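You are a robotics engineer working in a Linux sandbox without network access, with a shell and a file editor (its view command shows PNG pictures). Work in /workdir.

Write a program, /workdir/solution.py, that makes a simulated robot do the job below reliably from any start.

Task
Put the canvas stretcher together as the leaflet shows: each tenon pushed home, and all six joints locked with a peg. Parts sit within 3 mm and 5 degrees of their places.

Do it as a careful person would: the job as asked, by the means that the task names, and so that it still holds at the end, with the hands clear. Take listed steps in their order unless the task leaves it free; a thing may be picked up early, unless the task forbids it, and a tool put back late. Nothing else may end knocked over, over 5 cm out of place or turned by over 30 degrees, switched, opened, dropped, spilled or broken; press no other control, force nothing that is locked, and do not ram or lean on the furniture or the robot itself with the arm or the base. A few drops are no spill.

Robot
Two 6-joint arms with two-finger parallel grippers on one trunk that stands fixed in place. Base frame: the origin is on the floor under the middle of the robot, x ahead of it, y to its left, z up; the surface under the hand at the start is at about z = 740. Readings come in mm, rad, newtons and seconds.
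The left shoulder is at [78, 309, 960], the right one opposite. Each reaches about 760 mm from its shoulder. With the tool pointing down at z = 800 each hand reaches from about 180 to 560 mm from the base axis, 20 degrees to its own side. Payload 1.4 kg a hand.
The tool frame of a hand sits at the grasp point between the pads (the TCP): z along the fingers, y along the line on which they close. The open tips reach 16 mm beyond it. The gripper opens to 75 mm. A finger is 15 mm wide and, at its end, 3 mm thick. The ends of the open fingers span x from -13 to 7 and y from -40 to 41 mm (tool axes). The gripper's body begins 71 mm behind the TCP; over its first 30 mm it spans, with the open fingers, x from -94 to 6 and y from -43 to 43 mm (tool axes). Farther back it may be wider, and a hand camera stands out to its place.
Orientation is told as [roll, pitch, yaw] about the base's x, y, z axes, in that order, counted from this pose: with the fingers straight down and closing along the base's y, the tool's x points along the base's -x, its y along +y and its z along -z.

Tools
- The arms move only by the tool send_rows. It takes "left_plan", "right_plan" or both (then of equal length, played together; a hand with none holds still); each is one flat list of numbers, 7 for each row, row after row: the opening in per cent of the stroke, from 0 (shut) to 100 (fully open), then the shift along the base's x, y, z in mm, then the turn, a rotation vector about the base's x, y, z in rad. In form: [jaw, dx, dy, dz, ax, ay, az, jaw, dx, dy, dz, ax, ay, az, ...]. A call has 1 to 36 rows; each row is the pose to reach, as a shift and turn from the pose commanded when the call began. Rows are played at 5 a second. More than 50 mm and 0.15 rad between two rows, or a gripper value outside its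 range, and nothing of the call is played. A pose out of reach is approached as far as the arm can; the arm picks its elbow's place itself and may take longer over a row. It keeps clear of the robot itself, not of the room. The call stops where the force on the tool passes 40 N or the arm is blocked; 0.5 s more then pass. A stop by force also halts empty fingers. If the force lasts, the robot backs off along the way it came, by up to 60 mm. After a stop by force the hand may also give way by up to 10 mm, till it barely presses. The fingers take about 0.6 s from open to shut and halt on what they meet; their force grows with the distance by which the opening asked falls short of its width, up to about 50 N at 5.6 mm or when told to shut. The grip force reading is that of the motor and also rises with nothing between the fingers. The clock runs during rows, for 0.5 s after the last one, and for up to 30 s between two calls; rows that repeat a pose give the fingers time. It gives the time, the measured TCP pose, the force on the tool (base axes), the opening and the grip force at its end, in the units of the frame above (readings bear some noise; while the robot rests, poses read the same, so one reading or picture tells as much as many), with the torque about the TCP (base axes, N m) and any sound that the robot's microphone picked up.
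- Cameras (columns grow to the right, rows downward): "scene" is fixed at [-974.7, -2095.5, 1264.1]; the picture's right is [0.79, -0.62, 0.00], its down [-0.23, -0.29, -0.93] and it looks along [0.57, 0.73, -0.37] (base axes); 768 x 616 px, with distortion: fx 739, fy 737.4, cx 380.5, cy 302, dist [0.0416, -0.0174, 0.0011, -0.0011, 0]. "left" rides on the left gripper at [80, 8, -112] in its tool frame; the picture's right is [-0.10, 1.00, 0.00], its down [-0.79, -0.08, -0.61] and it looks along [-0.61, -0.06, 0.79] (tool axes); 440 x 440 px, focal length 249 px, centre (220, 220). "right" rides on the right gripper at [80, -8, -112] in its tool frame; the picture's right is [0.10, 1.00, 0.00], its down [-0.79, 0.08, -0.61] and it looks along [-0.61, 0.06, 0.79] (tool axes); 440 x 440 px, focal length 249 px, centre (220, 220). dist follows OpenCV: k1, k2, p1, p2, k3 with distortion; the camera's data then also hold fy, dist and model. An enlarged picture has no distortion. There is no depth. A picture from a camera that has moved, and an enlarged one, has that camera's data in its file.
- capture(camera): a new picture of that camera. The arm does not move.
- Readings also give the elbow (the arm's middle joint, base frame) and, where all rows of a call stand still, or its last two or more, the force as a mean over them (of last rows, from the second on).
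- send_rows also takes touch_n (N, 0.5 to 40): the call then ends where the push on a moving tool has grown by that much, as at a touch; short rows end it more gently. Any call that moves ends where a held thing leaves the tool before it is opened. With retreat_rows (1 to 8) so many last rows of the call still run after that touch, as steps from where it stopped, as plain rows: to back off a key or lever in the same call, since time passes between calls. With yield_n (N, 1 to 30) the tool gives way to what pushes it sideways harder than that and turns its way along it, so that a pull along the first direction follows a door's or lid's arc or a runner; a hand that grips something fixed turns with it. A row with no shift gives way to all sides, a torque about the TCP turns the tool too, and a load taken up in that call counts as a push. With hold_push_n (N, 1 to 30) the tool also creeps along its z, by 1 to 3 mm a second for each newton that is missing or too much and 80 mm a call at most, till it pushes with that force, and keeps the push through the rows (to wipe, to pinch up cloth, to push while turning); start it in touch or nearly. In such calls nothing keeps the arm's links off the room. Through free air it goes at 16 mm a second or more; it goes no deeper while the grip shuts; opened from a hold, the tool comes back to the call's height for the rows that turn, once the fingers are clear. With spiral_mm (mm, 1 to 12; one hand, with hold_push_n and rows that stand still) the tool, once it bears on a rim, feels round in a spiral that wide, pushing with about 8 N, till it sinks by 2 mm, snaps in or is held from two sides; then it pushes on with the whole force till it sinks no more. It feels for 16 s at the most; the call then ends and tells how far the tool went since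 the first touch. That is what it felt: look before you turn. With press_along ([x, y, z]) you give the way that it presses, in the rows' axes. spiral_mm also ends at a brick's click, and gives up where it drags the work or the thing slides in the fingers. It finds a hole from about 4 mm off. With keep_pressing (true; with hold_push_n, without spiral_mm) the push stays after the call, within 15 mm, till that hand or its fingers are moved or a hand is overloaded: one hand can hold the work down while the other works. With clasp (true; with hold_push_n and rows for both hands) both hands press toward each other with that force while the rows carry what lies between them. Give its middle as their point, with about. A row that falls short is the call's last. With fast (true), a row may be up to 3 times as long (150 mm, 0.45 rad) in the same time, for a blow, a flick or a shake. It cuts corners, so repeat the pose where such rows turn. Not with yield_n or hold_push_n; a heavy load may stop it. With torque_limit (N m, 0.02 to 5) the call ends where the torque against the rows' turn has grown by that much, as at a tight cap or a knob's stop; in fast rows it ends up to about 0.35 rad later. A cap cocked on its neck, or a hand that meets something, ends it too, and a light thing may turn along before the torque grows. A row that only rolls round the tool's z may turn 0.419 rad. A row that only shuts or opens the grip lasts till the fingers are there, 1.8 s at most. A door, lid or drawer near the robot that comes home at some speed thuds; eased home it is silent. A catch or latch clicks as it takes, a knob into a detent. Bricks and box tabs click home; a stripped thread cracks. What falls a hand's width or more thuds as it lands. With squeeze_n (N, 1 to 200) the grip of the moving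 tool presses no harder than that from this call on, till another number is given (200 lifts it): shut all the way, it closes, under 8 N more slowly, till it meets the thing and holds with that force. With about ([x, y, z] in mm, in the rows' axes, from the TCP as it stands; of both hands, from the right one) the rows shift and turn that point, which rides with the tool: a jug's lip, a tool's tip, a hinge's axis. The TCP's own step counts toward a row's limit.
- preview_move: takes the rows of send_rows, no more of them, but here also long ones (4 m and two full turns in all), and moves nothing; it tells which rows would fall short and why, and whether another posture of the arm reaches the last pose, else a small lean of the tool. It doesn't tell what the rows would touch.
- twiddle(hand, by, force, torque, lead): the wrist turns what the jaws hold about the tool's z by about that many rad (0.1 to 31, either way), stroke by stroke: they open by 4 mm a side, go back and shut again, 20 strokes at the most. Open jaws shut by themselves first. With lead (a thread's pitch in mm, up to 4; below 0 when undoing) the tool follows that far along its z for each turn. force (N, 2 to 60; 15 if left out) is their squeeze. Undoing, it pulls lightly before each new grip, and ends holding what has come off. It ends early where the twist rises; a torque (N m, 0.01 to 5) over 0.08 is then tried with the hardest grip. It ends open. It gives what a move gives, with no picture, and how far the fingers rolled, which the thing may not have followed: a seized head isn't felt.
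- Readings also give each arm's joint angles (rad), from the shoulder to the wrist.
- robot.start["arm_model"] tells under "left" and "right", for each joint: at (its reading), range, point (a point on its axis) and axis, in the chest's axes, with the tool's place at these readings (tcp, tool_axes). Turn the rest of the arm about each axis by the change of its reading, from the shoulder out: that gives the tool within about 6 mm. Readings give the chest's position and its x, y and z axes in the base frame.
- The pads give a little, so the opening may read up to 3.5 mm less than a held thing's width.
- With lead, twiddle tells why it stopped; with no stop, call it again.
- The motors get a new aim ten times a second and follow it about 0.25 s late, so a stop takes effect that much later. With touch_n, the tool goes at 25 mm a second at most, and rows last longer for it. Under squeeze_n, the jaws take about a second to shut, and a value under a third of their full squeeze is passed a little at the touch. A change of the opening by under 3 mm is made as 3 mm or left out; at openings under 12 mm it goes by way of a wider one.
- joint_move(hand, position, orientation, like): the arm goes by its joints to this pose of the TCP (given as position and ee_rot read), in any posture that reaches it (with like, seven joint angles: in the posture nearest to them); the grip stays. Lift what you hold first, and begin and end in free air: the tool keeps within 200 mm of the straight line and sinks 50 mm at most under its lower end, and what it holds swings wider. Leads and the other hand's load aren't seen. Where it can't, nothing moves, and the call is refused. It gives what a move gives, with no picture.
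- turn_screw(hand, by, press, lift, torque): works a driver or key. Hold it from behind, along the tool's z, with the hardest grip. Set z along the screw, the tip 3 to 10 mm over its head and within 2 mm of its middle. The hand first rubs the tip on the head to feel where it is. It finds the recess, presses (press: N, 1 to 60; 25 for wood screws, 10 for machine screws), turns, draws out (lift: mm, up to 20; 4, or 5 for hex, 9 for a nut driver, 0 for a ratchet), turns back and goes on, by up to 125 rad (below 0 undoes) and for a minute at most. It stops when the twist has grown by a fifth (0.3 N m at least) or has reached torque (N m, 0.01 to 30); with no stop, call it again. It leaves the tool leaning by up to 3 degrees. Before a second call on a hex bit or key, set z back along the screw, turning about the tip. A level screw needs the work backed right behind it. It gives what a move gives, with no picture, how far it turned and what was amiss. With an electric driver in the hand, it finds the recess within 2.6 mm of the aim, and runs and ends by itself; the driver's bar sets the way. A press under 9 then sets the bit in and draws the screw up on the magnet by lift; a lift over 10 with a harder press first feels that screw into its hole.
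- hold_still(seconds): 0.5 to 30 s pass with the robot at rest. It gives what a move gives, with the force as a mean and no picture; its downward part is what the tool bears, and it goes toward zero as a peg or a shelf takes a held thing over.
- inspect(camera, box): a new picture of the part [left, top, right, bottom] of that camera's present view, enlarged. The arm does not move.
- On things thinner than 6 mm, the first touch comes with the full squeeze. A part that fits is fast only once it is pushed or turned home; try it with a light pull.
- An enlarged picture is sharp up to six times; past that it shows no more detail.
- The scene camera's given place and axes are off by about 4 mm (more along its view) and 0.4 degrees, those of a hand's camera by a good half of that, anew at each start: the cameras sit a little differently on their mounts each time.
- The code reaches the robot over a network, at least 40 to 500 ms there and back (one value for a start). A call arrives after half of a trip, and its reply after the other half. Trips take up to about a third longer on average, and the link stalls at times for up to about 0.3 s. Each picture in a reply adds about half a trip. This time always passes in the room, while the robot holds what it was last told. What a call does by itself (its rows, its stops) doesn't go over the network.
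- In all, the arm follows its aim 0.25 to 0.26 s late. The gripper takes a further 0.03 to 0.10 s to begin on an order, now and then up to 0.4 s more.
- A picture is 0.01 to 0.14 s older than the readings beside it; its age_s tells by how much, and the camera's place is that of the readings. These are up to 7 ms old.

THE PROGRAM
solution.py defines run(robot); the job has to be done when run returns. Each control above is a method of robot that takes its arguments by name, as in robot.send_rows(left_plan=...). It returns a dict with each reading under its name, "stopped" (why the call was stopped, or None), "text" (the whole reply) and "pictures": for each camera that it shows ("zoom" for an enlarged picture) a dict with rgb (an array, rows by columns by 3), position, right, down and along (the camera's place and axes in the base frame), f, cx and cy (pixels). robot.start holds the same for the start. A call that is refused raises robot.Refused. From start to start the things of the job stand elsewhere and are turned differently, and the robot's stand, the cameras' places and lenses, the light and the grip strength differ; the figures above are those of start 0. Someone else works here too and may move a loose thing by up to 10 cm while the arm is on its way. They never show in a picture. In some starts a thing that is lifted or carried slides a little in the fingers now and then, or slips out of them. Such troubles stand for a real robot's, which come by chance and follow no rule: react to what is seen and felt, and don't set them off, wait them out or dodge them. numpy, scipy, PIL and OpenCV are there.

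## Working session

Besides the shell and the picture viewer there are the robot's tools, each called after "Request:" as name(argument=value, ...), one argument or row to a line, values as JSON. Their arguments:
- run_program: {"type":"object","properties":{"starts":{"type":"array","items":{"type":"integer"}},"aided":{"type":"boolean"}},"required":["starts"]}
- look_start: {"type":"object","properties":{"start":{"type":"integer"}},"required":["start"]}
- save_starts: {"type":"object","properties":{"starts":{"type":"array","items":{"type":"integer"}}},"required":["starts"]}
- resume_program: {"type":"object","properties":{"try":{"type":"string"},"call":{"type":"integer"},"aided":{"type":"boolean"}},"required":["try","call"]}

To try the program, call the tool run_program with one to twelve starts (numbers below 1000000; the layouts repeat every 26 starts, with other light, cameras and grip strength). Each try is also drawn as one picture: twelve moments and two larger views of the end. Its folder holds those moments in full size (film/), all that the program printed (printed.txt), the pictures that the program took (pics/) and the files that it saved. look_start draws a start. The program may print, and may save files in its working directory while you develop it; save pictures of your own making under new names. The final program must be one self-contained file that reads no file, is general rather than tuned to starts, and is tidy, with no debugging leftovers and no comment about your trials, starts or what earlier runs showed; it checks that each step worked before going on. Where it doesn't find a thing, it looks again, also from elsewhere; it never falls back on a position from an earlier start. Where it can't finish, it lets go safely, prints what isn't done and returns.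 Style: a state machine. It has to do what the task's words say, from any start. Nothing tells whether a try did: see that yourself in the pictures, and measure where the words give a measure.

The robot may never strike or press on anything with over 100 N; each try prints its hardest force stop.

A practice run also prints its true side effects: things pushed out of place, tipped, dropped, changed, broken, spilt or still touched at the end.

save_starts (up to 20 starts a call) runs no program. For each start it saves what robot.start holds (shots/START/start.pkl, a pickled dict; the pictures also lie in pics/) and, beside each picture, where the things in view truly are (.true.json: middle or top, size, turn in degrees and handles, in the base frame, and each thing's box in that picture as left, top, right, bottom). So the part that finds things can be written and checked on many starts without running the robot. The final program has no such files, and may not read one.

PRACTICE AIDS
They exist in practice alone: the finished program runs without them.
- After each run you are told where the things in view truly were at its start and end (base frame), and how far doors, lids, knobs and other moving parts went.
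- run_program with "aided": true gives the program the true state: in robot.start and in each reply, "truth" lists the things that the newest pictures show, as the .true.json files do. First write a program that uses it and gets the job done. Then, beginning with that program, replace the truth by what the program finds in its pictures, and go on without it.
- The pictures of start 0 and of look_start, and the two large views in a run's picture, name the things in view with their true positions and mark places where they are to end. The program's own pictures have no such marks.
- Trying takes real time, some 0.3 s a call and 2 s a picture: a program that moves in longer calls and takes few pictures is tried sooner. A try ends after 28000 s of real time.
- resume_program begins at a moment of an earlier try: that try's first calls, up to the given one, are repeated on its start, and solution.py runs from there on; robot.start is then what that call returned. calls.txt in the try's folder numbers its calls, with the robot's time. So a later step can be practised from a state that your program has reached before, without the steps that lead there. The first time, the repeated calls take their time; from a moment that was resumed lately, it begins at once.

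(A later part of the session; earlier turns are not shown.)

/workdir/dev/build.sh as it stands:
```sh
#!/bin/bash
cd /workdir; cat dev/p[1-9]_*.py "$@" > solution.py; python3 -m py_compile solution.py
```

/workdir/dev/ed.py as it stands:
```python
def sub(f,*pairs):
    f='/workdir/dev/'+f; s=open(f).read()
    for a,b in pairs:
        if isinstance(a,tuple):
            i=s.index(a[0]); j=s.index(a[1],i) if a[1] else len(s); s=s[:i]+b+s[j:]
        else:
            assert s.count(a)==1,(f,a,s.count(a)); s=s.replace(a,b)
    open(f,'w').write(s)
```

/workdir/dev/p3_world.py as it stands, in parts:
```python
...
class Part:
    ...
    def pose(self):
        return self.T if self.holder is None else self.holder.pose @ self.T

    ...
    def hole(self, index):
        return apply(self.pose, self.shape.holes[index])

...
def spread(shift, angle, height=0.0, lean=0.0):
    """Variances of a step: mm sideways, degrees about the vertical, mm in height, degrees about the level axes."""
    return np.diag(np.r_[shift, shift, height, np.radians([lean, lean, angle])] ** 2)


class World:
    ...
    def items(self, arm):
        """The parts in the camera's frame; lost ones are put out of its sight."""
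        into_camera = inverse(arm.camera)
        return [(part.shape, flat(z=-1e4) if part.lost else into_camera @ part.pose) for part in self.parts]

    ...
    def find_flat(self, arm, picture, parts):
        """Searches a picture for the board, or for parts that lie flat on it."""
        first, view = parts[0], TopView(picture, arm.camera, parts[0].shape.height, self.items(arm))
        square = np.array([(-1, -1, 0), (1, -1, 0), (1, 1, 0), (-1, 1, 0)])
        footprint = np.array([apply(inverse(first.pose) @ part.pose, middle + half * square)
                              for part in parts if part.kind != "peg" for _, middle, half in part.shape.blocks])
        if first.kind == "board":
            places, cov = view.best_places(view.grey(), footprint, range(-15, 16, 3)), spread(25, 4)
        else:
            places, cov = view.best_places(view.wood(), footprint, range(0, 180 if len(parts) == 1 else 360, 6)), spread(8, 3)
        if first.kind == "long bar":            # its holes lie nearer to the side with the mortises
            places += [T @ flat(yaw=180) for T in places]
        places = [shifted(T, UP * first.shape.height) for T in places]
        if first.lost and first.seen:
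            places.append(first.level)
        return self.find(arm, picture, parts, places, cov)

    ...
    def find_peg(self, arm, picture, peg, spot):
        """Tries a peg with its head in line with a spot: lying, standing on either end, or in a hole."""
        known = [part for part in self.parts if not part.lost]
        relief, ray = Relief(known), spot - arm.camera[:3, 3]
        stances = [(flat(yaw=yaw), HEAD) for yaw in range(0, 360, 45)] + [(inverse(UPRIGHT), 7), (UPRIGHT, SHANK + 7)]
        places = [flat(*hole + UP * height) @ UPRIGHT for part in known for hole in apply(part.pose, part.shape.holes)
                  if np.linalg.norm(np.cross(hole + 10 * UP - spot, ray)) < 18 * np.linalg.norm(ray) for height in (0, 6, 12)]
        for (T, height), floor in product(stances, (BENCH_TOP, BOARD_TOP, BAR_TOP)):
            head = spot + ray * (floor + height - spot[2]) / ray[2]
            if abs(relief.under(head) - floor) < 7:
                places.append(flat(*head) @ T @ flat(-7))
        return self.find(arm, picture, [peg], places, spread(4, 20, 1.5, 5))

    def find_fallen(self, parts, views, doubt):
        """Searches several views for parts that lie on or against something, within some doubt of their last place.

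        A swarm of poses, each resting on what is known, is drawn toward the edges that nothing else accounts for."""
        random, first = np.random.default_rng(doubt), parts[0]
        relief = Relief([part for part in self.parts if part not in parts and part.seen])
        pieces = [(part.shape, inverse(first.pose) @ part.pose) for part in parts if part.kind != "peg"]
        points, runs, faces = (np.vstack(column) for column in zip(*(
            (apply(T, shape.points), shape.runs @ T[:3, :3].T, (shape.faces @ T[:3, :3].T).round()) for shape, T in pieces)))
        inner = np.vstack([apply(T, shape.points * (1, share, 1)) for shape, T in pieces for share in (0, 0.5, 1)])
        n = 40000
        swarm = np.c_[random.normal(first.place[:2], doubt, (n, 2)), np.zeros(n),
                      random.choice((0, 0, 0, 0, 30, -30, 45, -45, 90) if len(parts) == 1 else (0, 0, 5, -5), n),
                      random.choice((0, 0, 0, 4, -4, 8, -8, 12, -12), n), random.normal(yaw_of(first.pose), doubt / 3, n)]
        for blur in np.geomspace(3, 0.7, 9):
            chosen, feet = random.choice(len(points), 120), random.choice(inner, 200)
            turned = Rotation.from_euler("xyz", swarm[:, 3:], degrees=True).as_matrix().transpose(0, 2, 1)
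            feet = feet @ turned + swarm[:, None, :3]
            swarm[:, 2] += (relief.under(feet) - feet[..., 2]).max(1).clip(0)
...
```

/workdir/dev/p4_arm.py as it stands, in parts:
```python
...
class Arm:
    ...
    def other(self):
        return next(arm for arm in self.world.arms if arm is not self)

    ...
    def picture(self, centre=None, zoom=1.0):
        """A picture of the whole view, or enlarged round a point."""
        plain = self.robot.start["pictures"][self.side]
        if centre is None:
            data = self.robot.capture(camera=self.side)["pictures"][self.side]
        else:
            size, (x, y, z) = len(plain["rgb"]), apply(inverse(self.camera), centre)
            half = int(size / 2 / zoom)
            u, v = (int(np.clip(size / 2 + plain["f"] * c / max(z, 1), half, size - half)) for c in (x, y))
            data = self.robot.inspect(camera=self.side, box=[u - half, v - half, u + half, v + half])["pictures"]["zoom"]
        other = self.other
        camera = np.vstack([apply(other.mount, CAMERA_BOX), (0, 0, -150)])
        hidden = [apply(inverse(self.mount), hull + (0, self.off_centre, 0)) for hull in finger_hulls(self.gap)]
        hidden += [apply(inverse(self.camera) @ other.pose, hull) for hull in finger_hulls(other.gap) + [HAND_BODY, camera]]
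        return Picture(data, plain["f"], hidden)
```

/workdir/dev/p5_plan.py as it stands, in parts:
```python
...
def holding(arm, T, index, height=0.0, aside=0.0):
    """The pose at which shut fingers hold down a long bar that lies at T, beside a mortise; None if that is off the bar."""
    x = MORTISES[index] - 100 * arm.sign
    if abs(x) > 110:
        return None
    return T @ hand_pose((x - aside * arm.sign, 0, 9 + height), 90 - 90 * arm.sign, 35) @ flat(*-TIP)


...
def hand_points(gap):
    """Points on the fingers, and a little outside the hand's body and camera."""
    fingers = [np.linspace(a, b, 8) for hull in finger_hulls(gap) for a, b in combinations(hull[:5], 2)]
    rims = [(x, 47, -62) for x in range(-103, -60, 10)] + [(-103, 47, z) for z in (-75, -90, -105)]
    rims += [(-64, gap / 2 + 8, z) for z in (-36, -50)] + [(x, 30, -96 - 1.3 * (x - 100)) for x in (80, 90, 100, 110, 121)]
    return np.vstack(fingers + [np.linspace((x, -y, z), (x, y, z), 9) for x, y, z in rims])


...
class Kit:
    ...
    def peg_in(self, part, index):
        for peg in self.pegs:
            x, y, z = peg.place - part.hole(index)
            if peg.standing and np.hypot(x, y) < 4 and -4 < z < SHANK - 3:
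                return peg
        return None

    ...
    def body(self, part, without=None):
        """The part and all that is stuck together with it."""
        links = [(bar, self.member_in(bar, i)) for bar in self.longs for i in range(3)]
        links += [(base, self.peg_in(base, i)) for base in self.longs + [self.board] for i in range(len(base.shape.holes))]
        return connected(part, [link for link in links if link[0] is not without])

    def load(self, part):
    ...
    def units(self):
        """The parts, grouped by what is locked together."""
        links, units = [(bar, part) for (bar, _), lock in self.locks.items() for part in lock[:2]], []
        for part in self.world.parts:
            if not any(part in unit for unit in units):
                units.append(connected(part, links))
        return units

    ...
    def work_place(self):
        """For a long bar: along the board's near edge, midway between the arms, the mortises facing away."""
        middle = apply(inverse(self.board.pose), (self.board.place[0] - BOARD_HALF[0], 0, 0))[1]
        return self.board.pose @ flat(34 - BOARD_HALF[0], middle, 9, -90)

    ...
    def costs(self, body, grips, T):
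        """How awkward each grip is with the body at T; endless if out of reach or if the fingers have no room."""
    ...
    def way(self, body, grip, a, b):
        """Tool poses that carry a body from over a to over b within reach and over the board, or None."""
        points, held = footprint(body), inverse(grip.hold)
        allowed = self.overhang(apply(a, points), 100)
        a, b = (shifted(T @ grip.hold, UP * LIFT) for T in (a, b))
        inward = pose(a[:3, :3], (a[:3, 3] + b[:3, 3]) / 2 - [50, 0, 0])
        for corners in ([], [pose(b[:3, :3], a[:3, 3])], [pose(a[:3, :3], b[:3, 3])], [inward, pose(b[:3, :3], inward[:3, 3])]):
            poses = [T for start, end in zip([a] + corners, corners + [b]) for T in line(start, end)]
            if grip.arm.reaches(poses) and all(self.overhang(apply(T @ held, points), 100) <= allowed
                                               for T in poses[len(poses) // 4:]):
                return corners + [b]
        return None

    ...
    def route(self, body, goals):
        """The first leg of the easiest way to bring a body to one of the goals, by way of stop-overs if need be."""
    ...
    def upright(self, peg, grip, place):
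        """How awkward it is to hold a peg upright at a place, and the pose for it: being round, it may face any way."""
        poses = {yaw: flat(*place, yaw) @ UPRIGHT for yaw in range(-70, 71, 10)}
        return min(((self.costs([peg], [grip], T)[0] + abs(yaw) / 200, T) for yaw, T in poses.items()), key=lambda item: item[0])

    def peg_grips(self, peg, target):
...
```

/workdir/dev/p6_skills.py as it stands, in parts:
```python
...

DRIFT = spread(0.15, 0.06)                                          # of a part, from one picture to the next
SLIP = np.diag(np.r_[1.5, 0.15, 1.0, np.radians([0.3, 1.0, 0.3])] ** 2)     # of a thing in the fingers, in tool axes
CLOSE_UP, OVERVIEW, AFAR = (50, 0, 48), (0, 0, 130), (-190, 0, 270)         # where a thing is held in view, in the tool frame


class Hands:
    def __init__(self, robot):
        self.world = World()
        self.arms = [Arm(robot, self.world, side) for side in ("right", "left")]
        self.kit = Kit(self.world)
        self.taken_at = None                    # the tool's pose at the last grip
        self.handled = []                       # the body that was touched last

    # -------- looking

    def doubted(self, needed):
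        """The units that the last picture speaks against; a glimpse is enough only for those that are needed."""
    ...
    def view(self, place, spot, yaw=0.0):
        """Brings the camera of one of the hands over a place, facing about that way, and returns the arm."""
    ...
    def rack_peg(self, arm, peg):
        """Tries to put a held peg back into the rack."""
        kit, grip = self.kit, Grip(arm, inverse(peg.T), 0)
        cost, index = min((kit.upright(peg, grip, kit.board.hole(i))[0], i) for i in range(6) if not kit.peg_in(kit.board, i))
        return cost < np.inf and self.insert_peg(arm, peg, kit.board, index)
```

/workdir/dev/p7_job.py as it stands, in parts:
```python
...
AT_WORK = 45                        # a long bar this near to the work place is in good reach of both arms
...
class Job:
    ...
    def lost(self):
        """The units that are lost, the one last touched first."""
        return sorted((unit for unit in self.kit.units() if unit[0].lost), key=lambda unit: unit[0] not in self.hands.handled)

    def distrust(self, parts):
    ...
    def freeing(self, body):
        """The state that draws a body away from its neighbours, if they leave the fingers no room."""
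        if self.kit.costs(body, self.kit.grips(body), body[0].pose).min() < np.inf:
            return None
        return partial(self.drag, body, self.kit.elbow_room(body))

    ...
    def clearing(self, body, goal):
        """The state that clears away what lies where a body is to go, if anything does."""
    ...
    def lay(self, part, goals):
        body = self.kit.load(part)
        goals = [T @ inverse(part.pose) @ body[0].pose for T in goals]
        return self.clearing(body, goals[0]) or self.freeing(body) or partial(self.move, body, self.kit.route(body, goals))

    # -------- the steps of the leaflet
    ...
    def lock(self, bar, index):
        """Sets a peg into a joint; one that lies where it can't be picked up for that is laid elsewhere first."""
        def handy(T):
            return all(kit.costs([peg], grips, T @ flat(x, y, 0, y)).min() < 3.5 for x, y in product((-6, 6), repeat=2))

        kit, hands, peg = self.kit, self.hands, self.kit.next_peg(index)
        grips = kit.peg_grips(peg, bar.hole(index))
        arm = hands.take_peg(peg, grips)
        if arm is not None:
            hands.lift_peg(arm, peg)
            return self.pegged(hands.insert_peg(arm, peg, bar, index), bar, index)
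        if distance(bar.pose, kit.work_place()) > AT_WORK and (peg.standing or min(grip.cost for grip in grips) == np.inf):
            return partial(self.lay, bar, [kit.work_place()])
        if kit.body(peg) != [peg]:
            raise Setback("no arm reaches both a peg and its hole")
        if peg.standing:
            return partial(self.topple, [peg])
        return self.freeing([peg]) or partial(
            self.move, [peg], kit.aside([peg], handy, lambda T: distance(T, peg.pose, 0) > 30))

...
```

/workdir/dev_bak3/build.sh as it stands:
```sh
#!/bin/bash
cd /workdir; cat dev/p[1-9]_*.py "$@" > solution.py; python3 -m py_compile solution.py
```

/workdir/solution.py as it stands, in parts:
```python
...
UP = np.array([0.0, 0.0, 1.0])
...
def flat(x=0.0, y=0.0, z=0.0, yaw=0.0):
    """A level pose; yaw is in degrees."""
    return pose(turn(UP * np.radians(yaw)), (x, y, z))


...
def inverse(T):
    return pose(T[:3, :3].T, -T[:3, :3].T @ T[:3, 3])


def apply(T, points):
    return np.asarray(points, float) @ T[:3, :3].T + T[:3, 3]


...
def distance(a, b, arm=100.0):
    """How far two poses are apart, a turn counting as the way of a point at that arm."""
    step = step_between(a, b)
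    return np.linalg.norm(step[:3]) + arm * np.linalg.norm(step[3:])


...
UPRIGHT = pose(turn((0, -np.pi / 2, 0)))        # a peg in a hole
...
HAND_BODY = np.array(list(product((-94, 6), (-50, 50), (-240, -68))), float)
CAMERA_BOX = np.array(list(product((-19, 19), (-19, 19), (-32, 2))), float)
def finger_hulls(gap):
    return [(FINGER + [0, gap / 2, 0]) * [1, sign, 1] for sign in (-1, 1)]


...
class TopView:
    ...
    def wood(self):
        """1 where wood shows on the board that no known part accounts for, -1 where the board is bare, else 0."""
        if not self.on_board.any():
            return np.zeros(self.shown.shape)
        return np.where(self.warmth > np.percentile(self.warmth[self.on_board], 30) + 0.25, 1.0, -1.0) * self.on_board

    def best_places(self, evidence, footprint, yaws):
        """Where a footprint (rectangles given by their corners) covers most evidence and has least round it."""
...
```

```bash
cd /workdir && python3 - <<'E'
import sys; sys.path.insert(0,'dev')
from ed import sub
sub('p3_world.py',
('''            places, cov = view.best_places(view.wood(), footprint, range(0, 180 if len(parts) == 1 else 360, 6)), spread(8, 3)
''','''            yaws = range(0, 180 if len(parts) == 1 else 360, 6)
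            places, cov = view.best_places(view.wood(), footprint, yaws), spread(8, 3)
'''),
('''        places = [flat(*hole + UP * height) @ UPRIGHT for part in known for hole in apply(part.pose, part.shape.holes)
                  if np.linalg.norm(np.cross(hole + 10 * UP - spot, ray)) < 18 * np.linalg.norm(ray) for height in (0, 6, 12)]
''','''        holes = [hole for part in known for hole in apply(part.pose, part.shape.holes)
                 if np.linalg.norm(np.cross(hole + 10 * UP - spot, ray)) < 18 * np.linalg.norm(ray)]
        places = [flat(*hole + UP * height) @ UPRIGHT for hole, height in product(holes, (0, 6, 12))]
'''),
('''            (apply(T, shape.points), shape.runs @ T[:3, :3].T, (shape.faces @ T[:3, :3].T).round()) for shape, T in pieces)))
''','''            (apply(T, shape.points), shape.runs @ T[:3, :3].T, (shape.faces @ T[:3, :3].T).round())
            for shape, T in pieces)))
'''))
sub('p4_arm.py',
('''        hidden += [apply(inverse(self.camera) @ other.pose, hull) for hull in finger_hulls(other.gap) + [HAND_BODY, camera]]
''','''        hidden += [apply(inverse(self.camera) @ other.pose, hull) for hull in finger_hulls(other.gap) + housing]
'''),
('''        camera = np.vstack([apply(other.mount, CAMERA_BOX), (0, 0, -150)])
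''','''        housing = [HAND_BODY, np.vstack([apply(other.mount, CAMERA_BOX), (0, 0, -150)])]
'''))
sub('p5_plan.py',
('''"""The pose at which shut fingers hold down a long bar that lies at T, beside a mortise; None if that is off the bar."""''',
 '''"""The pose at which shut fingers hold down a long bar at T, beside a mortise; None if that is off the bar."""'''),
('''    rims += [(-64, gap / 2 + 8, z) for z in (-36, -50)] + [(x, 30, -96 - 1.3 * (x - 100)) for x in (80, 90, 100, 110, 121)]
''','''    rims += [(-64, gap / 2 + 8, z) for z in (-36, -50)]
    rims += [(x, 30, -96 - 1.3 * (x - 100)) for x in (80, 90, 100, 110, 121)]
'''),
('''        links += [(base, self.peg_in(base, i)) for base in self.longs + [self.board] for i in range(len(base.shape.holes))]
''','''        links += [(base, self.peg_in(base, i))
                  for base in self.longs + [self.board] for i in range(len(base.shape.holes))]
'''),
('''        for corners in ([], [pose(b[:3, :3], a[:3, 3])], [pose(a[:3, :3], b[:3, 3])], [inward, pose(b[:3, :3], inward[:3, 3])]):
''','''        for corners in ([], [pose(b[:3, :3], a[:3, 3])], [pose(a[:3, :3], b[:3, 3])],
                        [inward, pose(b[:3, :3], inward[:3, 3])]):
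'''),
('''        return min(((self.costs([peg], [grip], T)[0] + abs(yaw) / 200, T) for yaw, T in poses.items()), key=lambda item: item[0])
''','''        options = [(self.costs([peg], [grip], T)[0] + abs(yaw) / 200, T) for yaw, T in poses.items()]
        return min(options, key=lambda option: option[0])
'''))
sub('p6_skills.py',
(('DRIFT = ','\n\n\nclass Hands'),'''DRIFT = spread(0.15, 0.06)                                                  # of a part, from one picture to the next
SLIP = np.diag(np.r_[1.5, 0.15, 1.0, np.radians([0.3, 1.0, 0.3])] ** 2)     # of a thing in the fingers, in tool axes
CLOSE_UP, OVERVIEW, AFAR = (50, 0, 48), (0, 0, 130), (-190, 0, 270)         # spots in a hand's view, in the tool frame'''),
('''        cost, index = min((kit.upright(peg, grip, kit.board.hole(i))[0], i) for i in range(6) if not kit.peg_in(kit.board, i))
''','''        empty = [index for index in range(6) if not kit.peg_in(kit.board, index)]
        cost, index = min((kit.upright(peg, grip, kit.board.hole(index))[0], index) for index in empty)
'''))
sub('p7_job.py',
('''        return sorted((unit for unit in self.kit.units() if unit[0].lost), key=lambda unit: unit[0] not in self.hands.handled)
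''','''        units = [unit for unit in self.kit.units() if unit[0].lost]
        return sorted(units, key=lambda unit: unit[0] not in self.hands.handled)
'''),
('''        return self.clearing(body, goals[0]) or self.freeing(body) or partial(self.move, body, self.kit.route(body, goals))
''','''        return (self.clearing(body, goals[0]) or self.freeing(body)
                or partial(self.move, body, self.kit.route(body, goals)))
'''),
('''        if distance(bar.pose, kit.work_place()) > AT_WORK and (peg.standing or min(grip.cost for grip in grips) == np.inf):
''','''        hole_too_far = peg.standing or min(grip.cost for grip in grips) == np.inf
        if hole_too_far and distance(bar.pose, kit.work_place()) > AT_WORK:
'''))
E
dev/build.sh; python3 dev/lint.py; awk 'length>122' solution.py | wc -l; sed -n '/^class Job/,/def survey/p' solution.py | head -70; grep -n -i "trial\|debug\|start [0-9]\|todo\|earlier run" solution.py; cp solution.py cand1.py
```

```text
undefined set()
used once []
attrs? ['Refused', '_replace', 'as_matrix', 'as_rotvec', 'capture', 'choice', 'default_rng', 'from_euler', 'from_matrix', 'hold', 'query', 'send_rows', 'stop']
long [] lines 1900
0
class Job:
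    """The state machine: each state does one thing and returns the next state."""

    def __init__(self, robot):
        self.robot, self.hands = robot, Hands(robot)
        self.world, self.kit = self.hands.world, self.hands.kit
        self.first = self.second = None         # the long bars, in the order of the leaflet
        self.seams = {}                         # the gaps measured since parts were last joined, by long bar and mortise
        self.tries = Counter()                  # by joint, peg or lost part
        self.setbacks, self.inspected = 0, False

    def run(self):
        state = self.survey
        for _ in range(MAX_STATES):
            try:
                state = state()
            except (Setback, self.robot.Refused) as setback:
                print("Setback:", setback)
                self.setbacks += 1
                state = self.recover if self.setbacks < MAX_SETBACKS else None
            if state is None:
                break
        self.finish()

    # -------- finding things

    def lost(self):
        """The units that are lost, the one last touched first."""
        units = [unit for unit in self.kit.units() if unit[0].lost]
        return sorted(units, key=lambda unit: unit[0] not in self.hands.handled)

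    def distrust(self, parts):
        """Has the joints of these parts checked anew; a fall can shake a peg out."""
        self.kit.locks = {joint: lock for joint, lock in self.kit.locks.items() if joint[0] not in parts}
        self.seams.clear()

    def search(self, arm, not_flat=None):
        """Takes a picture and looks in it for all that is lost. Returns the edges that are left over."""
        world, kit, picture = self.world, self.kit, self.hands.look(arm)
        if kit.board.lost and world.find_flat(arm, picture, [kit.board]):
            for index, peg in enumerate(kit.pegs):
                world.pin(peg, kit.board, index)
        if kit.board.lost:
            return None
        for unit in self.lost():
            if unit[0].kind != "peg" and unit[0] is not not_flat and world.find_flat(arm, picture, unit):
                self.distrust(unit)
        left_over = StrayEdges(picture, arm.camera, world.edges.pixels[world.good])
        for spot in world.peg_spots(arm, picture):
            pegs = [peg for peg, *others in self.lost() if peg.kind == "peg"]
            if pegs:
                nearest = min(pegs, key=lambda peg: np.linalg.norm(peg.place - spot))
                world.find_peg(arm, arm.picture(spot, 3.5), nearest, spot)
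        return left_over

    def survey(self):
```

```bash
cd /workdir && python3 - <<'E'
import sys; sys.path.insert(0,'dev')
from ed import sub
sub('p7_job.py',('''            except (Setback, self.robot.Refused) as setback:''','''            except (Setback, self.robot.Refused, ValueError) as setback:'''))
E
dev/build.sh; cp solution.py cand1.py; md5sum solution.py; tail -25 solution.py
```

```text
b4a5f67b58f1e03b78625445e8582d85  solution.py
        """Frees both hands, the empty one first."""
        for arm in sorted(self.hands.arms, key=lambda arm: len(arm.held)):
            self.hands.free(arm)
        return self.choose

    def rest(self):
        """Takes both hands to their sides, facing the work."""
        self.recover()
        for arm in self.hands.arms:
            self.hands.park(arm, -45 * arm.sign)

    def finish(self):
        """Takes the hands away, and tells what is left to do."""
        for _ in range(3):
            with suppress(Setback, self.robot.Refused):
                self.rest()
                break
        joints = [(bar, index) for bar in self.kit.longs for index in range(3) if (bar, index) not in self.kit.locks]
        apart = sum(self.seams.get(joint, np.inf) > HOME_WITHIN for joint in joints)
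        print(f"Not done: {len(joints)} joints have no peg pressed home, and {apart} of them are not known to be closed."
              if joints else "Done: all six joints are closed and locked.")


def run(robot):
    Job(robot).run()
```

Request:
run_program(
  starts=[1024,2066,3108,4150,5192,6234,7276,8317,9359,10374,11417,12460],
)

```text
start 1024: the program ran to its end; ended at 1187 s after 620 calls; force stops 0; side effects: none; picture: runs/038_start1024/film.png
truly, at the start (base frame, mm): long stretcher bar middle [452.0, 47.0, 761.0], turned -91.0 degrees; long stretcher bar middle [570.0, 301.0, 761.0], turned 179.0 degrees; short stretcher bar middle [564.0, -179.0, 761.0], turned -91.0 degrees; short stretcher bar middle [563.0, -264.0, 761.0], turned -91.0 degrees; narrow cross brace middle [571.0, 391.0, 761.0], turned -91.0 degrees; locking peg middle [537.0, -344.0, 768.0], turned -91.0 degrees; locking peg middle [587.0, -345.0, 768.0], turned -91.0 degrees; locking peg middle [637.0, -345.0, 768.0], turned -91.0 degrees; locking peg middle [687.0, -346.0, 768.0], turned -91.0 degrees
truly, at the end (base frame, mm): long stretcher bar middle [639.0, -5.0, 761.0], turned 89.0 degrees; long stretcher bar middle [438.0, -6.0, 761.0], turned -91.0 degrees; short stretcher bar middle [537.0, -136.0, 761.0], turned -90.0 degrees; short stretcher bar middle [540.0, 124.0, 761.0], turned 90.0 degrees; narrow cross brace middle [539.0, -6.0, 761.0], turned 90.0 degrees; locking peg middle [635.0, -135.0, 768.0], turned 123.0 degrees; locking peg middle [637.0, -5.0, 768.0], turned 78.0 degrees; locking peg middle [439.0, -136.0, 768.0], turned -90.0 degrees; locking peg middle [639.0, 125.0, 768.0], turned 79.0 degrees; stretcher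 work board middle [567.0, 46.0, 755.0], turned -91.0 degrees
Done: all six joints are closed and locked.

start 2066: the program ran to its end; ended at 1484 s after 642 calls; force stops 0; side effects: none; picture: runs/038_start2066/film.png
truly, at the start (base frame, mm): long stretcher bar middle [448.0, 53.0, 761.0], turned -91.0 degrees; long stretcher bar middle [566.0, 306.0, 761.0], turned 179.0 degrees; short stretcher bar middle [560.0, -174.0, 761.0], turned -91.0 degrees; short stretcher bar middle [559.0, -259.0, 761.0], turned -91.0 degrees; narrow cross brace middle [568.0, 396.0, 761.0], turned -91.0 degrees; locking peg middle [433.0, -337.0, 768.0], turned -91.0 degrees; locking peg middle [483.0, -338.0, 768.0], turned -91.0 degrees; locking peg middle [533.0, -338.0, 768.0], turned -91.0 degrees; locking peg middle [583.0, -339.0, 768.0], turned -91.0 degrees; locking peg middle [633.0, -340.0, 768.0], turned -91.0 degrees; locking peg middle [683.0, -340.0, 768.0], turned -91.0 degrees
truly, at the end (base frame, mm): long stretcher bar middle [636.0, -8.0, 761.0], turned 90.0 degrees; long stretcher bar middle [435.0, -11.0, 761.0], turned -90.0 degrees; short stretcher bar middle [536.0, -139.0, 761.0], turned -89.0 degrees; short stretcher bar middle [535.0, 121.0, 761.0], turned 91.0 degrees; narrow cross brace middle [535.0, -9.0, 761.0], turned 91.0 degrees; locking peg middle [634.0, -138.0, 768.0], turned 108.0 degrees; locking peg middle [633.0, -8.0, 768.0], turned 80.0 degrees; locking peg middle [437.0, -11.0, 768.0], turned -91.0 degrees; locking peg middle [438.0, -141.0, 768.0], turned -91.0 degrees; locking peg middle [633.0, 122.0, 768.0], turned 88.0 degrees; stretcher work board middle [563.0, 51.0, 755.0], turned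 -91.0 degrees
Done: all six joints are closed and locked.

start 3108: the program ran to its end; ended at 1420 s after 733 calls; force stops 0; side effects: none; picture: runs/038_start3108/film.png
truly, at the start (base frame, mm): long stretcher bar middle [457.0, 46.0, 761.0], turned -92.0 degrees; long stretcher bar middle [579.0, 298.0, 761.0], turned 178.0 degrees; short stretcher bar middle [566.0, -182.0, 761.0], turned -92.0 degrees; short stretcher bar middle [563.0, -267.0, 761.0], turned -92.0 degrees; narrow cross brace middle [582.0, 388.0, 761.0], turned -92.0 degrees; locking peg middle [436.0, -344.0, 768.0], turned -92.0 degrees; locking peg middle [486.0, -345.0, 768.0], turned -92.0 degrees; locking peg middle [536.0, -346.0, 768.0], turned -92.0 degrees; locking peg middle [586.0, -348.0, 768.0], turned -92.0 degrees; locking peg middle [636.0, -349.0, 768.0], turned -92.0 degrees; locking peg middle [686.0, -351.0, 768.0], turned -92.0 degrees
truly, at the end (base frame, mm): long stretcher bar middle [641.0, -25.0, 761.0], turned 85.0 degrees; long stretcher bar middle [440.0, -12.0, 761.0], turned -95.0 degrees; short stretcher bar middle [530.0, -148.0, 761.0], turned -94.0 degrees; short stretcher bar middle [551.0, 111.0, 761.0], turned 86.0 degrees; narrow cross brace middle [540.0, -18.0, 761.0], turned 86.0 degrees; locking peg middle [628.0, -154.0, 768.0], turned 119.0 degrees; locking peg middle [453.0, 118.0, 768.0], turned -62.0 degrees; locking peg middle [638.0, -25.0, 768.0], turned 74.0 degrees; locking peg middle [443.0, -11.0, 768.0], turned -92.0 degrees; locking peg middle [432.0, -141.0, 768.0], turned -92.0 degrees; locking peg middle [649.0, 105.0, 768.0], turned 51.0 degrees
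Done: all six joints are closed and locked.

start 4150: the program ran to its end; ended at 1256 s after 690 calls; force stops 0; side effects: none; picture: runs/038_start4150/film.png
truly, at the start (base frame, mm): long stretcher bar middle [441.0, 35.0, 761.0], turned -91.0 degrees; long stretcher bar middle [560.0, 289.0, 761.0], turned 179.0 degrees; short stretcher bar middle [553.0, -191.0, 761.0], turned -91.0 degrees; short stretcher bar middle [552.0, -276.0, 761.0], turned -91.0 degrees; narrow cross brace middle [561.0, 379.0, 761.0], turned -91.0 degrees; locking peg middle [426.0, -355.0, 768.0], turned -91.0 degrees; locking peg middle [476.0, -355.0, 768.0], turned -91.0 degrees; locking peg middle [526.0, -356.0, 768.0], turned -91.0 degrees; locking peg middle [576.0, -357.0, 768.0], turned -91.0 degrees; locking peg middle [626.0, -357.0, 768.0], turned -91.0 degrees; locking peg middle [676.0, -358.0, 768.0], turned -91.0 degrees
truly, at the end (base frame, mm): long stretcher bar middle [624.0, 10.0, 761.0], turned 89.0 degrees; long stretcher bar middle [423.0, 10.0, 761.0], turned -91.0 degrees; short stretcher bar middle [522.0, -120.0, 761.0], turned -90.0 degrees; short stretcher bar middle [524.0, 140.0, 761.0], turned 90.0 degrees; narrow cross brace middle [523.0, 10.0, 761.0], turned 90.0 degrees; locking peg middle [620.0, -120.0, 768.0], turned 103.0 degrees; locking peg middle [427.0, 140.0, 768.0], turned -71.0 degrees; locking peg middle [621.0, 10.0, 768.0], turned 78.0 degrees; locking peg middle [425.0, 10.0, 768.0], turned -91.0 degrees; locking peg middle [424.0, -120.0, 768.0], turned -103.0 degrees; locking peg middle [623.0, 140.0, 768.0], turned 81.0 degrees
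Done: all six joints are closed and locked.

start 5192: the program ran to its end; ended at 1283 s after 681 calls; force stops 0; side effects: none; picture: runs/038_start5192/film.png
truly, at the start (base frame, mm): long stretcher bar middle [449.0, 89.0, 761.0], turned -92.0 degrees; long stretcher bar middle [574.0, 339.0, 761.0], turned 178.0 degrees; short stretcher bar middle [554.0, -141.0, 761.0], turned -92.0 degrees; short stretcher bar middle [550.0, -226.0, 761.0], turned -92.0 degrees; narrow cross brace middle [578.0, 429.0, 761.0], turned -92.0 degrees; locking peg middle [422.0, -300.0, 768.0], turned -92.0 degrees; locking peg middle [522.0, -304.0, 768.0], turned -92.0 degrees; locking peg middle [622.0, -309.0, 768.0], turned -92.0 degrees
truly, at the end (base frame, mm): long stretcher bar middle [628.0, -20.0, 761.0], turned 87.0 degrees; long stretcher bar middle [427.0, -12.0, 761.0], turned -93.0 degrees; short stretcher bar middle [520.0, -146.0, 761.0], turned -92.0 degrees; short stretcher bar middle [534.0, 113.0, 761.0], turned 88.0 degrees; narrow cross brace middle [527.0, -16.0, 761.0], turned 88.0 degrees; locking peg middle [618.0, -150.0, 768.0], turned 121.0 degrees; locking peg middle [625.0, -20.0, 768.0], turned 98.0 degrees; locking peg middle [429.0, -12.0, 768.0], turned -93.0 degrees; locking peg middle [422.0, -143.0, 768.0], turned -93.0 degrees; locking peg middle [632.0, 110.0, 768.0], turned 76.0 degrees; stretcher work board middle [563.0, 84.0, 755.0], turned -92.0 degrees
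Setback: the short bar is not where it was
Done: all six joints are closed and locked.

start 6234: the program ran to its end; ended at 1467 s after 628 calls; force stops 0; side effects: none; picture: runs/038_start6234/film.png
truly, at the start (base frame, mm): long stretcher bar middle [443.0, 48.0, 761.0], turned -92.0 degrees; long stretcher bar middle [565.0, 300.0, 761.0], turned 178.0 degrees; short stretcher bar middle [551.0, -180.0, 761.0], turned -92.0 degrees; short stretcher bar middle [548.0, -265.0, 761.0], turned -92.0 degrees; narrow cross brace middle [568.0, 390.0, 761.0], turned -92.0 degrees; locking peg middle [421.0, -341.0, 768.0], turned -92.0 degrees; locking peg middle [471.0, -343.0, 768.0], turned -92.0 degrees; locking peg middle [521.0, -344.0, 768.0], turned -92.0 degrees; locking peg middle [571.0, -346.0, 768.0], turned -92.0 degrees; locking peg middle [621.0, -347.0, 768.0], turned -92.0 degrees; locking peg middle [671.0, -349.0, 768.0], turned -92.0 degrees
truly, at the end (base frame, mm): long stretcher bar middle [376.0, 4.0, 761.0], turned -91.0 degrees; long stretcher bar middle [565.0, 300.0, 761.0], turned 178.0 degrees; short stretcher bar middle [498.0, 138.0, 761.0], turned 92.0 degrees; short stretcher bar middle [476.0, -125.0, 761.0], turned -89.0 degrees; narrow cross brace middle [479.0, 1.0, 761.0], turned -91.0 degrees; locking peg middle [421.0, -341.0, 768.0], turned -92.0 degrees; locking peg middle [471.0, -343.0, 768.0], turned -92.0 degrees; locking peg middle [521.0, -344.0, 768.0], turned -92.0 degrees; locking peg middle [571.0, -346.0, 768.0], turned -92.0 degrees; locking peg middle [621.0, -347.0, 768.0], turned -92.0 degrees; locking peg middle [377.0, -126.0, 768.0], turned -86.0 degrees
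Setback: the long bar is not where it was
Setback: the long bar is not where it was
Setback: the long bar is not where it was
Setback: the brace is not where it was
Setback: the long bar is not where it was
Setback: the long bar is not where it was
Setback: the brace is not where it was
Setback: the short bar is not where it was
Setback: no room to shift the long bar
Setback: no room to shift the long bar
Setback: no room to shift the long bar
Setback: no room to shift the long bar
Setback: no room to shift the long bar
Setback: no room to shift the long bar
Setback: no room to shift the long bar
Not done: 6 joints have no peg pressed home, and 6 of them are not known to be closed.

start 7276: the program ran to its end; ended at 1283 s after 661 calls; force stops 0; side effects: none; picture: runs/038_start7276/film.png
truly, at the start (base frame, mm): long stretcher bar middle [447.0, 66.0, 761.0], turned -90.0 degrees; long stretcher bar middle [563.0, 320.0, 761.0], turned 180.0 degrees; short stretcher bar middle [561.0, -160.0, 761.0], turned -90.0 degrees; short stretcher bar middle [561.0, -245.0, 761.0], turned -90.0 degrees; narrow cross brace middle [563.0, 410.0, 761.0], turned -90.0 degrees; locking peg middle [436.0, -324.0, 768.0], turned -90.0 degrees; locking peg middle [486.0, -324.0, 768.0], turned -90.0 degrees; locking peg middle [536.0, -325.0, 768.0], turned -90.0 degrees; locking peg middle [586.0, -325.0, 768.0], turned -90.0 degrees; locking peg middle [636.0, -325.0, 768.0], turned -90.0 degrees; locking peg middle [686.0, -325.0, 768.0], turned -90.0 degrees
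truly, at the end (base frame, mm): long stretcher bar middle [635.0, 1.0, 761.0], turned 90.0 degrees; long stretcher bar middle [434.0, -2.0, 761.0], turned -90.0 degrees; short stretcher bar middle [534.0, -130.0, 761.0], turned -89.0 degrees; short stretcher bar middle [534.0, 129.0, 761.0], turned 91.0 degrees; narrow cross brace middle [534.0, 0.0, 761.0], turned 91.0 degrees; locking peg middle [632.0, -129.0, 768.0], turned 124.0 degrees; locking peg middle [632.0, 0.0, 768.0], turned 79.0 degrees; locking peg middle [436.0, -132.0, 768.0], turned -91.0 degrees; locking peg middle [633.0, 130.0, 768.0], turned 86.0 degrees; stretcher work board middle [562.0, 65.0, 755.0], turned -90.0 degrees
Setback: stopped in row 4 (left hand): the held thing left the tool; the commanded pose is now the measured one
Done: all six joints are closed and locked.

start 8317: the program ran to its end; ended at 1320 s after 702 calls; force stops 0; side effects: none; picture: runs/038_start8317/film.png
truly, at the start (base frame, mm): long stretcher bar middle [450.0, 60.0, 761.0], turned -90.0 degrees; long stretcher bar middle [565.0, 315.0, 761.0], turned 180.0 degrees; short stretcher bar middle [565.0, -165.0, 761.0], turned -90.0 degrees; short stretcher bar middle [565.0, -250.0, 761.0], turned -90.0 degrees; narrow cross brace middle [565.0, 405.0, 761.0], turned -90.0 degrees; locking peg middle [640.0, -330.0, 768.0], turned -90.0 degrees
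truly, at the end (base frame, mm): long stretcher bar middle [634.0, 0.0, 761.0], turned 91.0 degrees; long stretcher bar middle [433.0, -4.0, 761.0], turned -89.0 degrees; short stretcher bar middle [535.0, -132.0, 761.0], turned -89.0 degrees; short stretcher bar middle [531.0, 128.0, 761.0], turned 91.0 degrees; narrow cross brace middle [534.0, -2.0, 761.0], turned 91.0 degrees; locking peg middle [633.0, -130.0, 768.0], turned 124.0 degrees; locking peg middle [631.0, 0.0, 768.0], turned 102.0 degrees; locking peg middle [437.0, -134.0, 768.0], turned -90.0 degrees; locking peg middle [630.0, 129.0, 768.0], turned 86.0 degrees
Setback: stopped in row 5 (left hand): the held thing left the tool; the commanded pose is now the measured one
Setback: stopped in row 4 (left hand): the held thing left the tool; the commanded pose is now the measured one
Done: all six joints are closed and locked.

start 9359: the program ran to its end; ended at 1482 s after 646 calls; force stops 0; side effects: none; picture: runs/038_start9359/film.png
truly, at the start (base frame, mm): long stretcher bar middle [450.0, 60.0, 761.0], turned -90.0 degrees; long stretcher bar middle [565.0, 315.0, 761.0], turned 180.0 degrees; short stretcher bar middle [565.0, -165.0, 761.0], turned -90.0 degrees; short stretcher bar middle [565.0, -250.0, 761.0], turned -90.0 degrees; narrow cross brace middle [565.0, 405.0, 761.0], turned -90.0 degrees; locking peg middle [440.0, -330.0, 768.0], turned -90.0 degrees; locking peg middle [490.0, -330.0, 768.0], turned -90.0 degrees; locking peg middle [540.0, -330.0, 768.0], turned -90.0 degrees; locking peg middle [590.0, -330.0, 768.0], turned -90.0 degrees; locking peg middle [640.0, -330.0, 768.0], turned -90.0 degrees; locking peg middle [690.0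, -330.0, 768.0], turned -90.0 degrees; stretcher work board middle [565.0, 60.0, 755.0], turned -90.0 degrees
truly, at the end (base frame, mm): long stretcher bar middle [634.0, 4.0, 761.0], turned 91.0 degrees; long stretcher bar middle [434.0, -4.0, 761.0], turned -88.0 degrees; short stretcher bar middle [537.0, -130.0, 761.0], turned -88.0 degrees; short stretcher bar middle [530.0, 130.0, 761.0], turned 92.0 degrees; narrow cross brace middle [534.0, 0.0, 761.0], turned 92.0 degrees; locking peg middle [635.0, -126.0, 768.0], turned 125.0 degrees; locking peg middle [632.0, 4.0, 768.0], turned 103.0 degrees; locking peg middle [439.0, -134.0, 768.0], turned -86.0 degrees; locking peg middle [629.0, 133.0, 768.0], turned 81.0 degrees; stretcher work board middle [565.0, 60.0, 755.0], turned -90.0 degrees
Done: all six joints are closed and locked.

start 10374: the program ran to its end; ended at 1297 s after 625 calls; force stops 0; side effects: none; picture: runs/038_start10374/film.png
truly, at the start (base frame, mm): long stretcher bar middle [450.0, 69.0, 761.0], turned -91.0 degrees; long stretcher bar middle [570.0, 322.0, 761.0], turned 179.0 degrees; short stretcher bar middle [560.0, -158.0, 761.0], turned -91.0 degrees; short stretcher bar middle [559.0, -243.0, 761.0], turned -91.0 degrees; narrow cross brace middle [572.0, 412.0, 761.0], turned -91.0 degrees; locking peg middle [432.0, -320.0, 768.0], turned -91.0 degrees; locking peg middle [482.0, -321.0, 768.0], turned -91.0 degrees; locking peg middle [532.0, -322.0, 768.0], turned -91.0 degrees; locking peg middle [582.0, -323.0, 768.0], turned -91.0 degrees; locking peg middle [632.0, -324.0, 768.0], turned -91.0 degrees; locking peg middle [682.0, -325.0, 768.0], turned -91.0 degrees;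 stretcher work board middle [565.0, 67.0, 755.0], turned -91.0 degrees
truly, at the end (base frame, mm): long stretcher bar middle [635.0, -5.0, 761.0], turned 89.0 degrees; long stretcher bar middle [433.0, -5.0, 761.0], turned -91.0 degrees; short stretcher bar middle [532.0, -135.0, 761.0], turned -90.0 degrees; short stretcher bar middle [536.0, 125.0, 761.0], turned 90.0 degrees; narrow cross brace middle [534.0, -5.0, 761.0], turned 90.0 degrees; locking peg middle [630.0, -135.0, 768.0], turned 101.0 degrees; locking peg middle [437.0, 124.0, 768.0], turned -71.0 degrees; locking peg middle [632.0, -5.0, 768.0], turned 100.0 degrees; locking peg middle [436.0, -6.0, 768.0], turned -92.0 degrees; locking peg middle [433.0, -135.0, 768.0], turned -92.0 degrees; locking peg middle [634.0, 125.0, 768.0], turned 87.0 degrees; stretcher work board middle [565.0, 67.0, 755.0], turned -91.0 degrees
Done: all six joints are closed and locked.

start 11417: the program ran to its end; ended at 1305 s after 649 calls; force stops 0; side effects: none; picture: runs/038_start11417/film.png
truly, at the start (base frame, mm): long stretcher bar middle [440.0, 63.0, 761.0], turned -91.0 degrees; long stretcher bar middle [559.0, 316.0, 761.0], turned 179.0 degrees; short stretcher bar middle [551.0, -164.0, 761.0], turned -91.0 degrees; short stretcher bar middle [549.0, -249.0, 761.0], turned -91.0 degrees; narrow cross brace middle [561.0, 406.0, 761.0], turned -91.0 degrees; locking peg middle [423.0, -327.0, 768.0], turned -91.0 degrees; locking peg middle [523.0, -329.0, 768.0], turned -91.0 degrees; locking peg middle [573.0, -330.0, 768.0], turned -91.0 degrees; locking peg middle [673.0, -331.0, 768.0], turned -91.0 degrees
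truly, at the end (base frame, mm): long stretcher bar middle [628.0, -5.0, 761.0], turned 88.0 degrees; long stretcher bar middle [427.0, -3.0, 761.0], turned -92.0 degrees; short stretcher bar middle [524.0, -134.0, 761.0], turned -90.0 degrees; short stretcher bar middle [531.0, 126.0, 761.0], turned 90.0 degrees; narrow cross brace middle [527.0, -4.0, 761.0], turned 90.0 degrees; locking peg middle [622.0, -135.0, 768.0], turned 100.0 degrees; locking peg middle [626.0, -5.0, 768.0], turned 99.0 degrees; locking peg middle [425.0, -133.0, 768.0], turned -96.0 degrees; locking peg middle [629.0, 125.0, 768.0], turned 88.0 degrees; stretcher work board middle [555.0, 61.0, 755.0], turned -91.0 degrees
Done: all six joints are closed and locked.

start 12460: the program ran to its end; ended at 1426 s after 694 calls; force stops 0; side effects: none; picture: runs/038_start12460/film.png
truly, at the start (base frame, mm): long stretcher bar middle [453.0, 56.0, 761.0], turned -92.0 degrees; long stretcher bar middle [579.0, 306.0, 761.0], turned 178.0 degrees; short stretcher bar middle [559.0, -174.0, 761.0], turned -92.0 degrees; short stretcher bar middle [555.0, -258.0, 761.0], turned -92.0 degrees; narrow cross brace middle [583.0, 396.0, 761.0], turned -92.0 degrees; locking peg middle [427.0, -333.0, 768.0], turned -92.0 degrees; locking peg middle [477.0, -335.0, 768.0], turned -92.0 degrees; locking peg middle [527.0, -337.0, 768.0], turned -92.0 degrees; locking peg middle [577.0, -339.0, 768.0], turned -92.0 degrees; locking peg middle [627.0, -342.0, 768.0], turned -92.0 degrees; locking peg middle [677.0, -344.0, 768.0], turned -92.0 degrees; stretcher work board middle [568.0, 51.0, 755.0], turned -92.0 degrees
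truly, at the end (base frame, mm): long stretcher bar middle [638.0, -4.0, 761.0], turned 88.0 degrees; long stretcher bar middle [437.0, 2.0, 761.0], turned -92.0 degrees; short stretcher bar middle [532.0, -131.0, 761.0], turned -92.0 degrees; short stretcher bar middle [542.0, 129.0, 761.0], turned 88.0 degrees; narrow cross brace middle [537.0, -1.0, 761.0], turned 88.0 degrees; locking peg middle [630.0, -134.0, 768.0], turned 102.0 degrees; locking peg middle [636.0, -4.0, 768.0], turned 99.0 degrees; locking peg middle [434.0, -128.0, 768.0], turned -93.0 degrees; locking peg middle [641.0, 125.0, 768.0], turned 91.0 degrees
Setback: left hand out of reach, approached as far as the arm can: row 2 (row 2: the arm would meet the other arm; short by 17.0 mm and 0.035 rad)
Setback: the brace is not where it was
Setback: the long bar is not where it was
Done: all six joints are closed and locked.
```

```bash
cd /workdir; ls runs/038_start6234 | head; ls runs/038_start6234/pics | wc -l; ls runs/038_start6234/pics | sed -n '1,8p'; head -3 runs/038_start6234/calls.txt; cat runs/038_start6234/printed.txt | head -3; cat dev/mont.py
```

```text
calls.txt
film
film.png
pics
printed.txt
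solution.py
522
000_left.json
000_left.png
000_right.json
000_right.png
000_scene.json
000_scene.png
004_right.json
004_right.png
1 2.5 s send_rows
2 6.0 s send_rows
3 6.3 s capture
Setback: the long bar is not where it was
Setback: the long bar is not where it was
Setback: the long bar is not where it was
import sys
from PIL import Image, ImageDraw
def mont(files,out='/tmp/m.png',cols=3,scale=1,flip=False):
    ims=[Image.open(f).convert('RGB') for f in files]
    if flip: ims=[i.rotate(180) for i in ims]
    ims=[i.resize((int(i.width*scale),int(i.height*scale)),Image.LANCZOS) for i in ims]
    w=max(i.width for i in ims);h=max(i.height for i in ims)
    cols=min(cols,len(ims))
    W=Image.new('RGB',(w*cols,h*((len(ims)+cols-1)//cols)))
    for k,i in enumerate(ims):
        ImageDraw.Draw(i).text((3,3),files[k].split('/')[-1],fill=(0,255,0))
        W.paste(i,((k%cols)*w,(k//cols)*h))
    W.save(out)
if __name__=='__main__':
    mont(sys.argv[4:],cols=int(sys.argv[1]),scale=float(sys.argv[2]),flip=sys.argv[3]=='1')
```

View /workdir/runs/038_start6234/film.png

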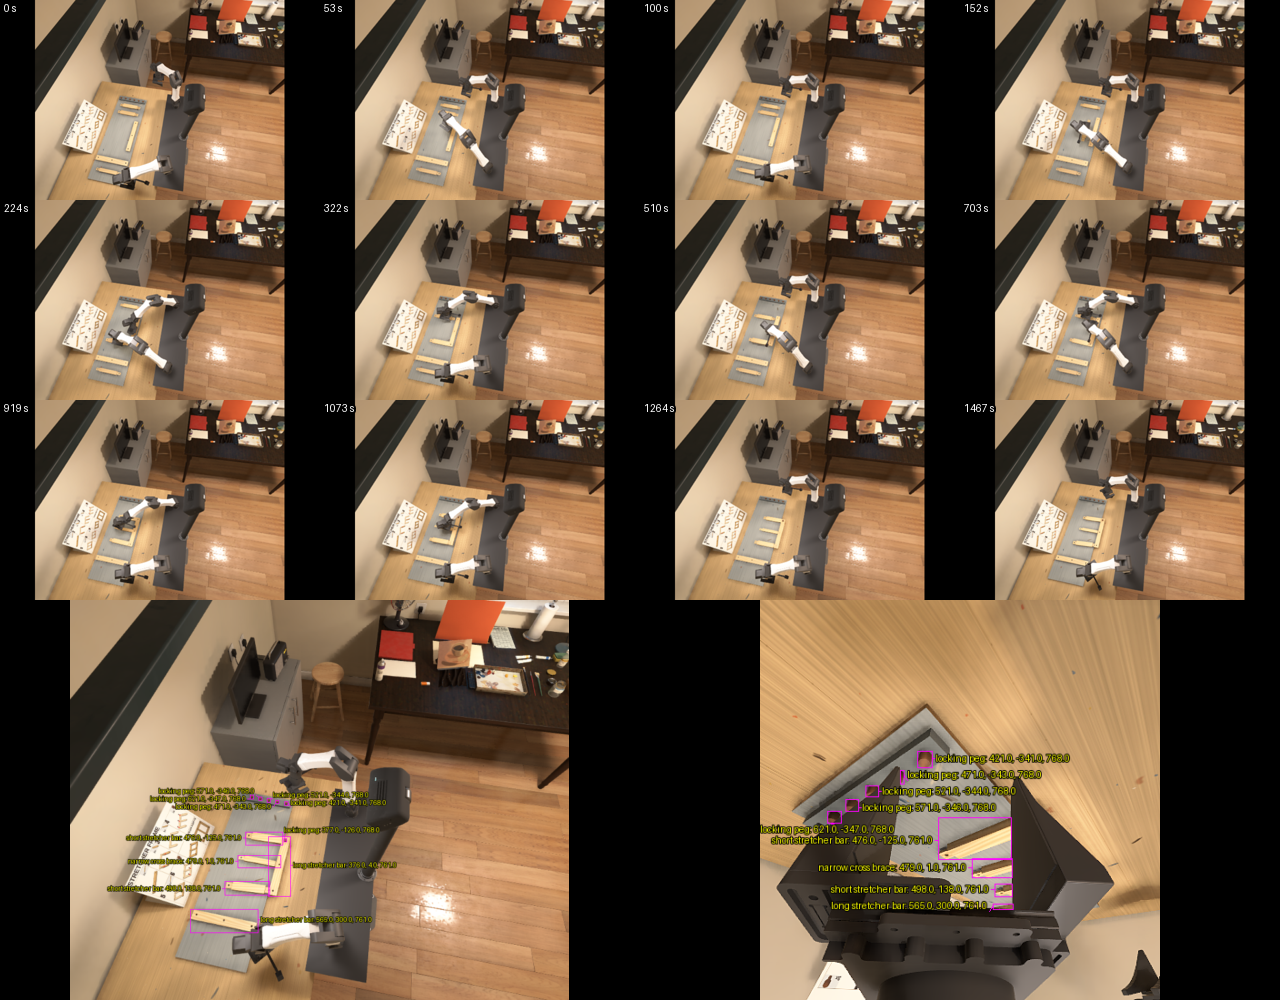

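```bash
cd /workdir && dev/build.sh dev/dbg.py dev/hooks.py; cp -r dev dev_bak4
```

```text
(no output)
```

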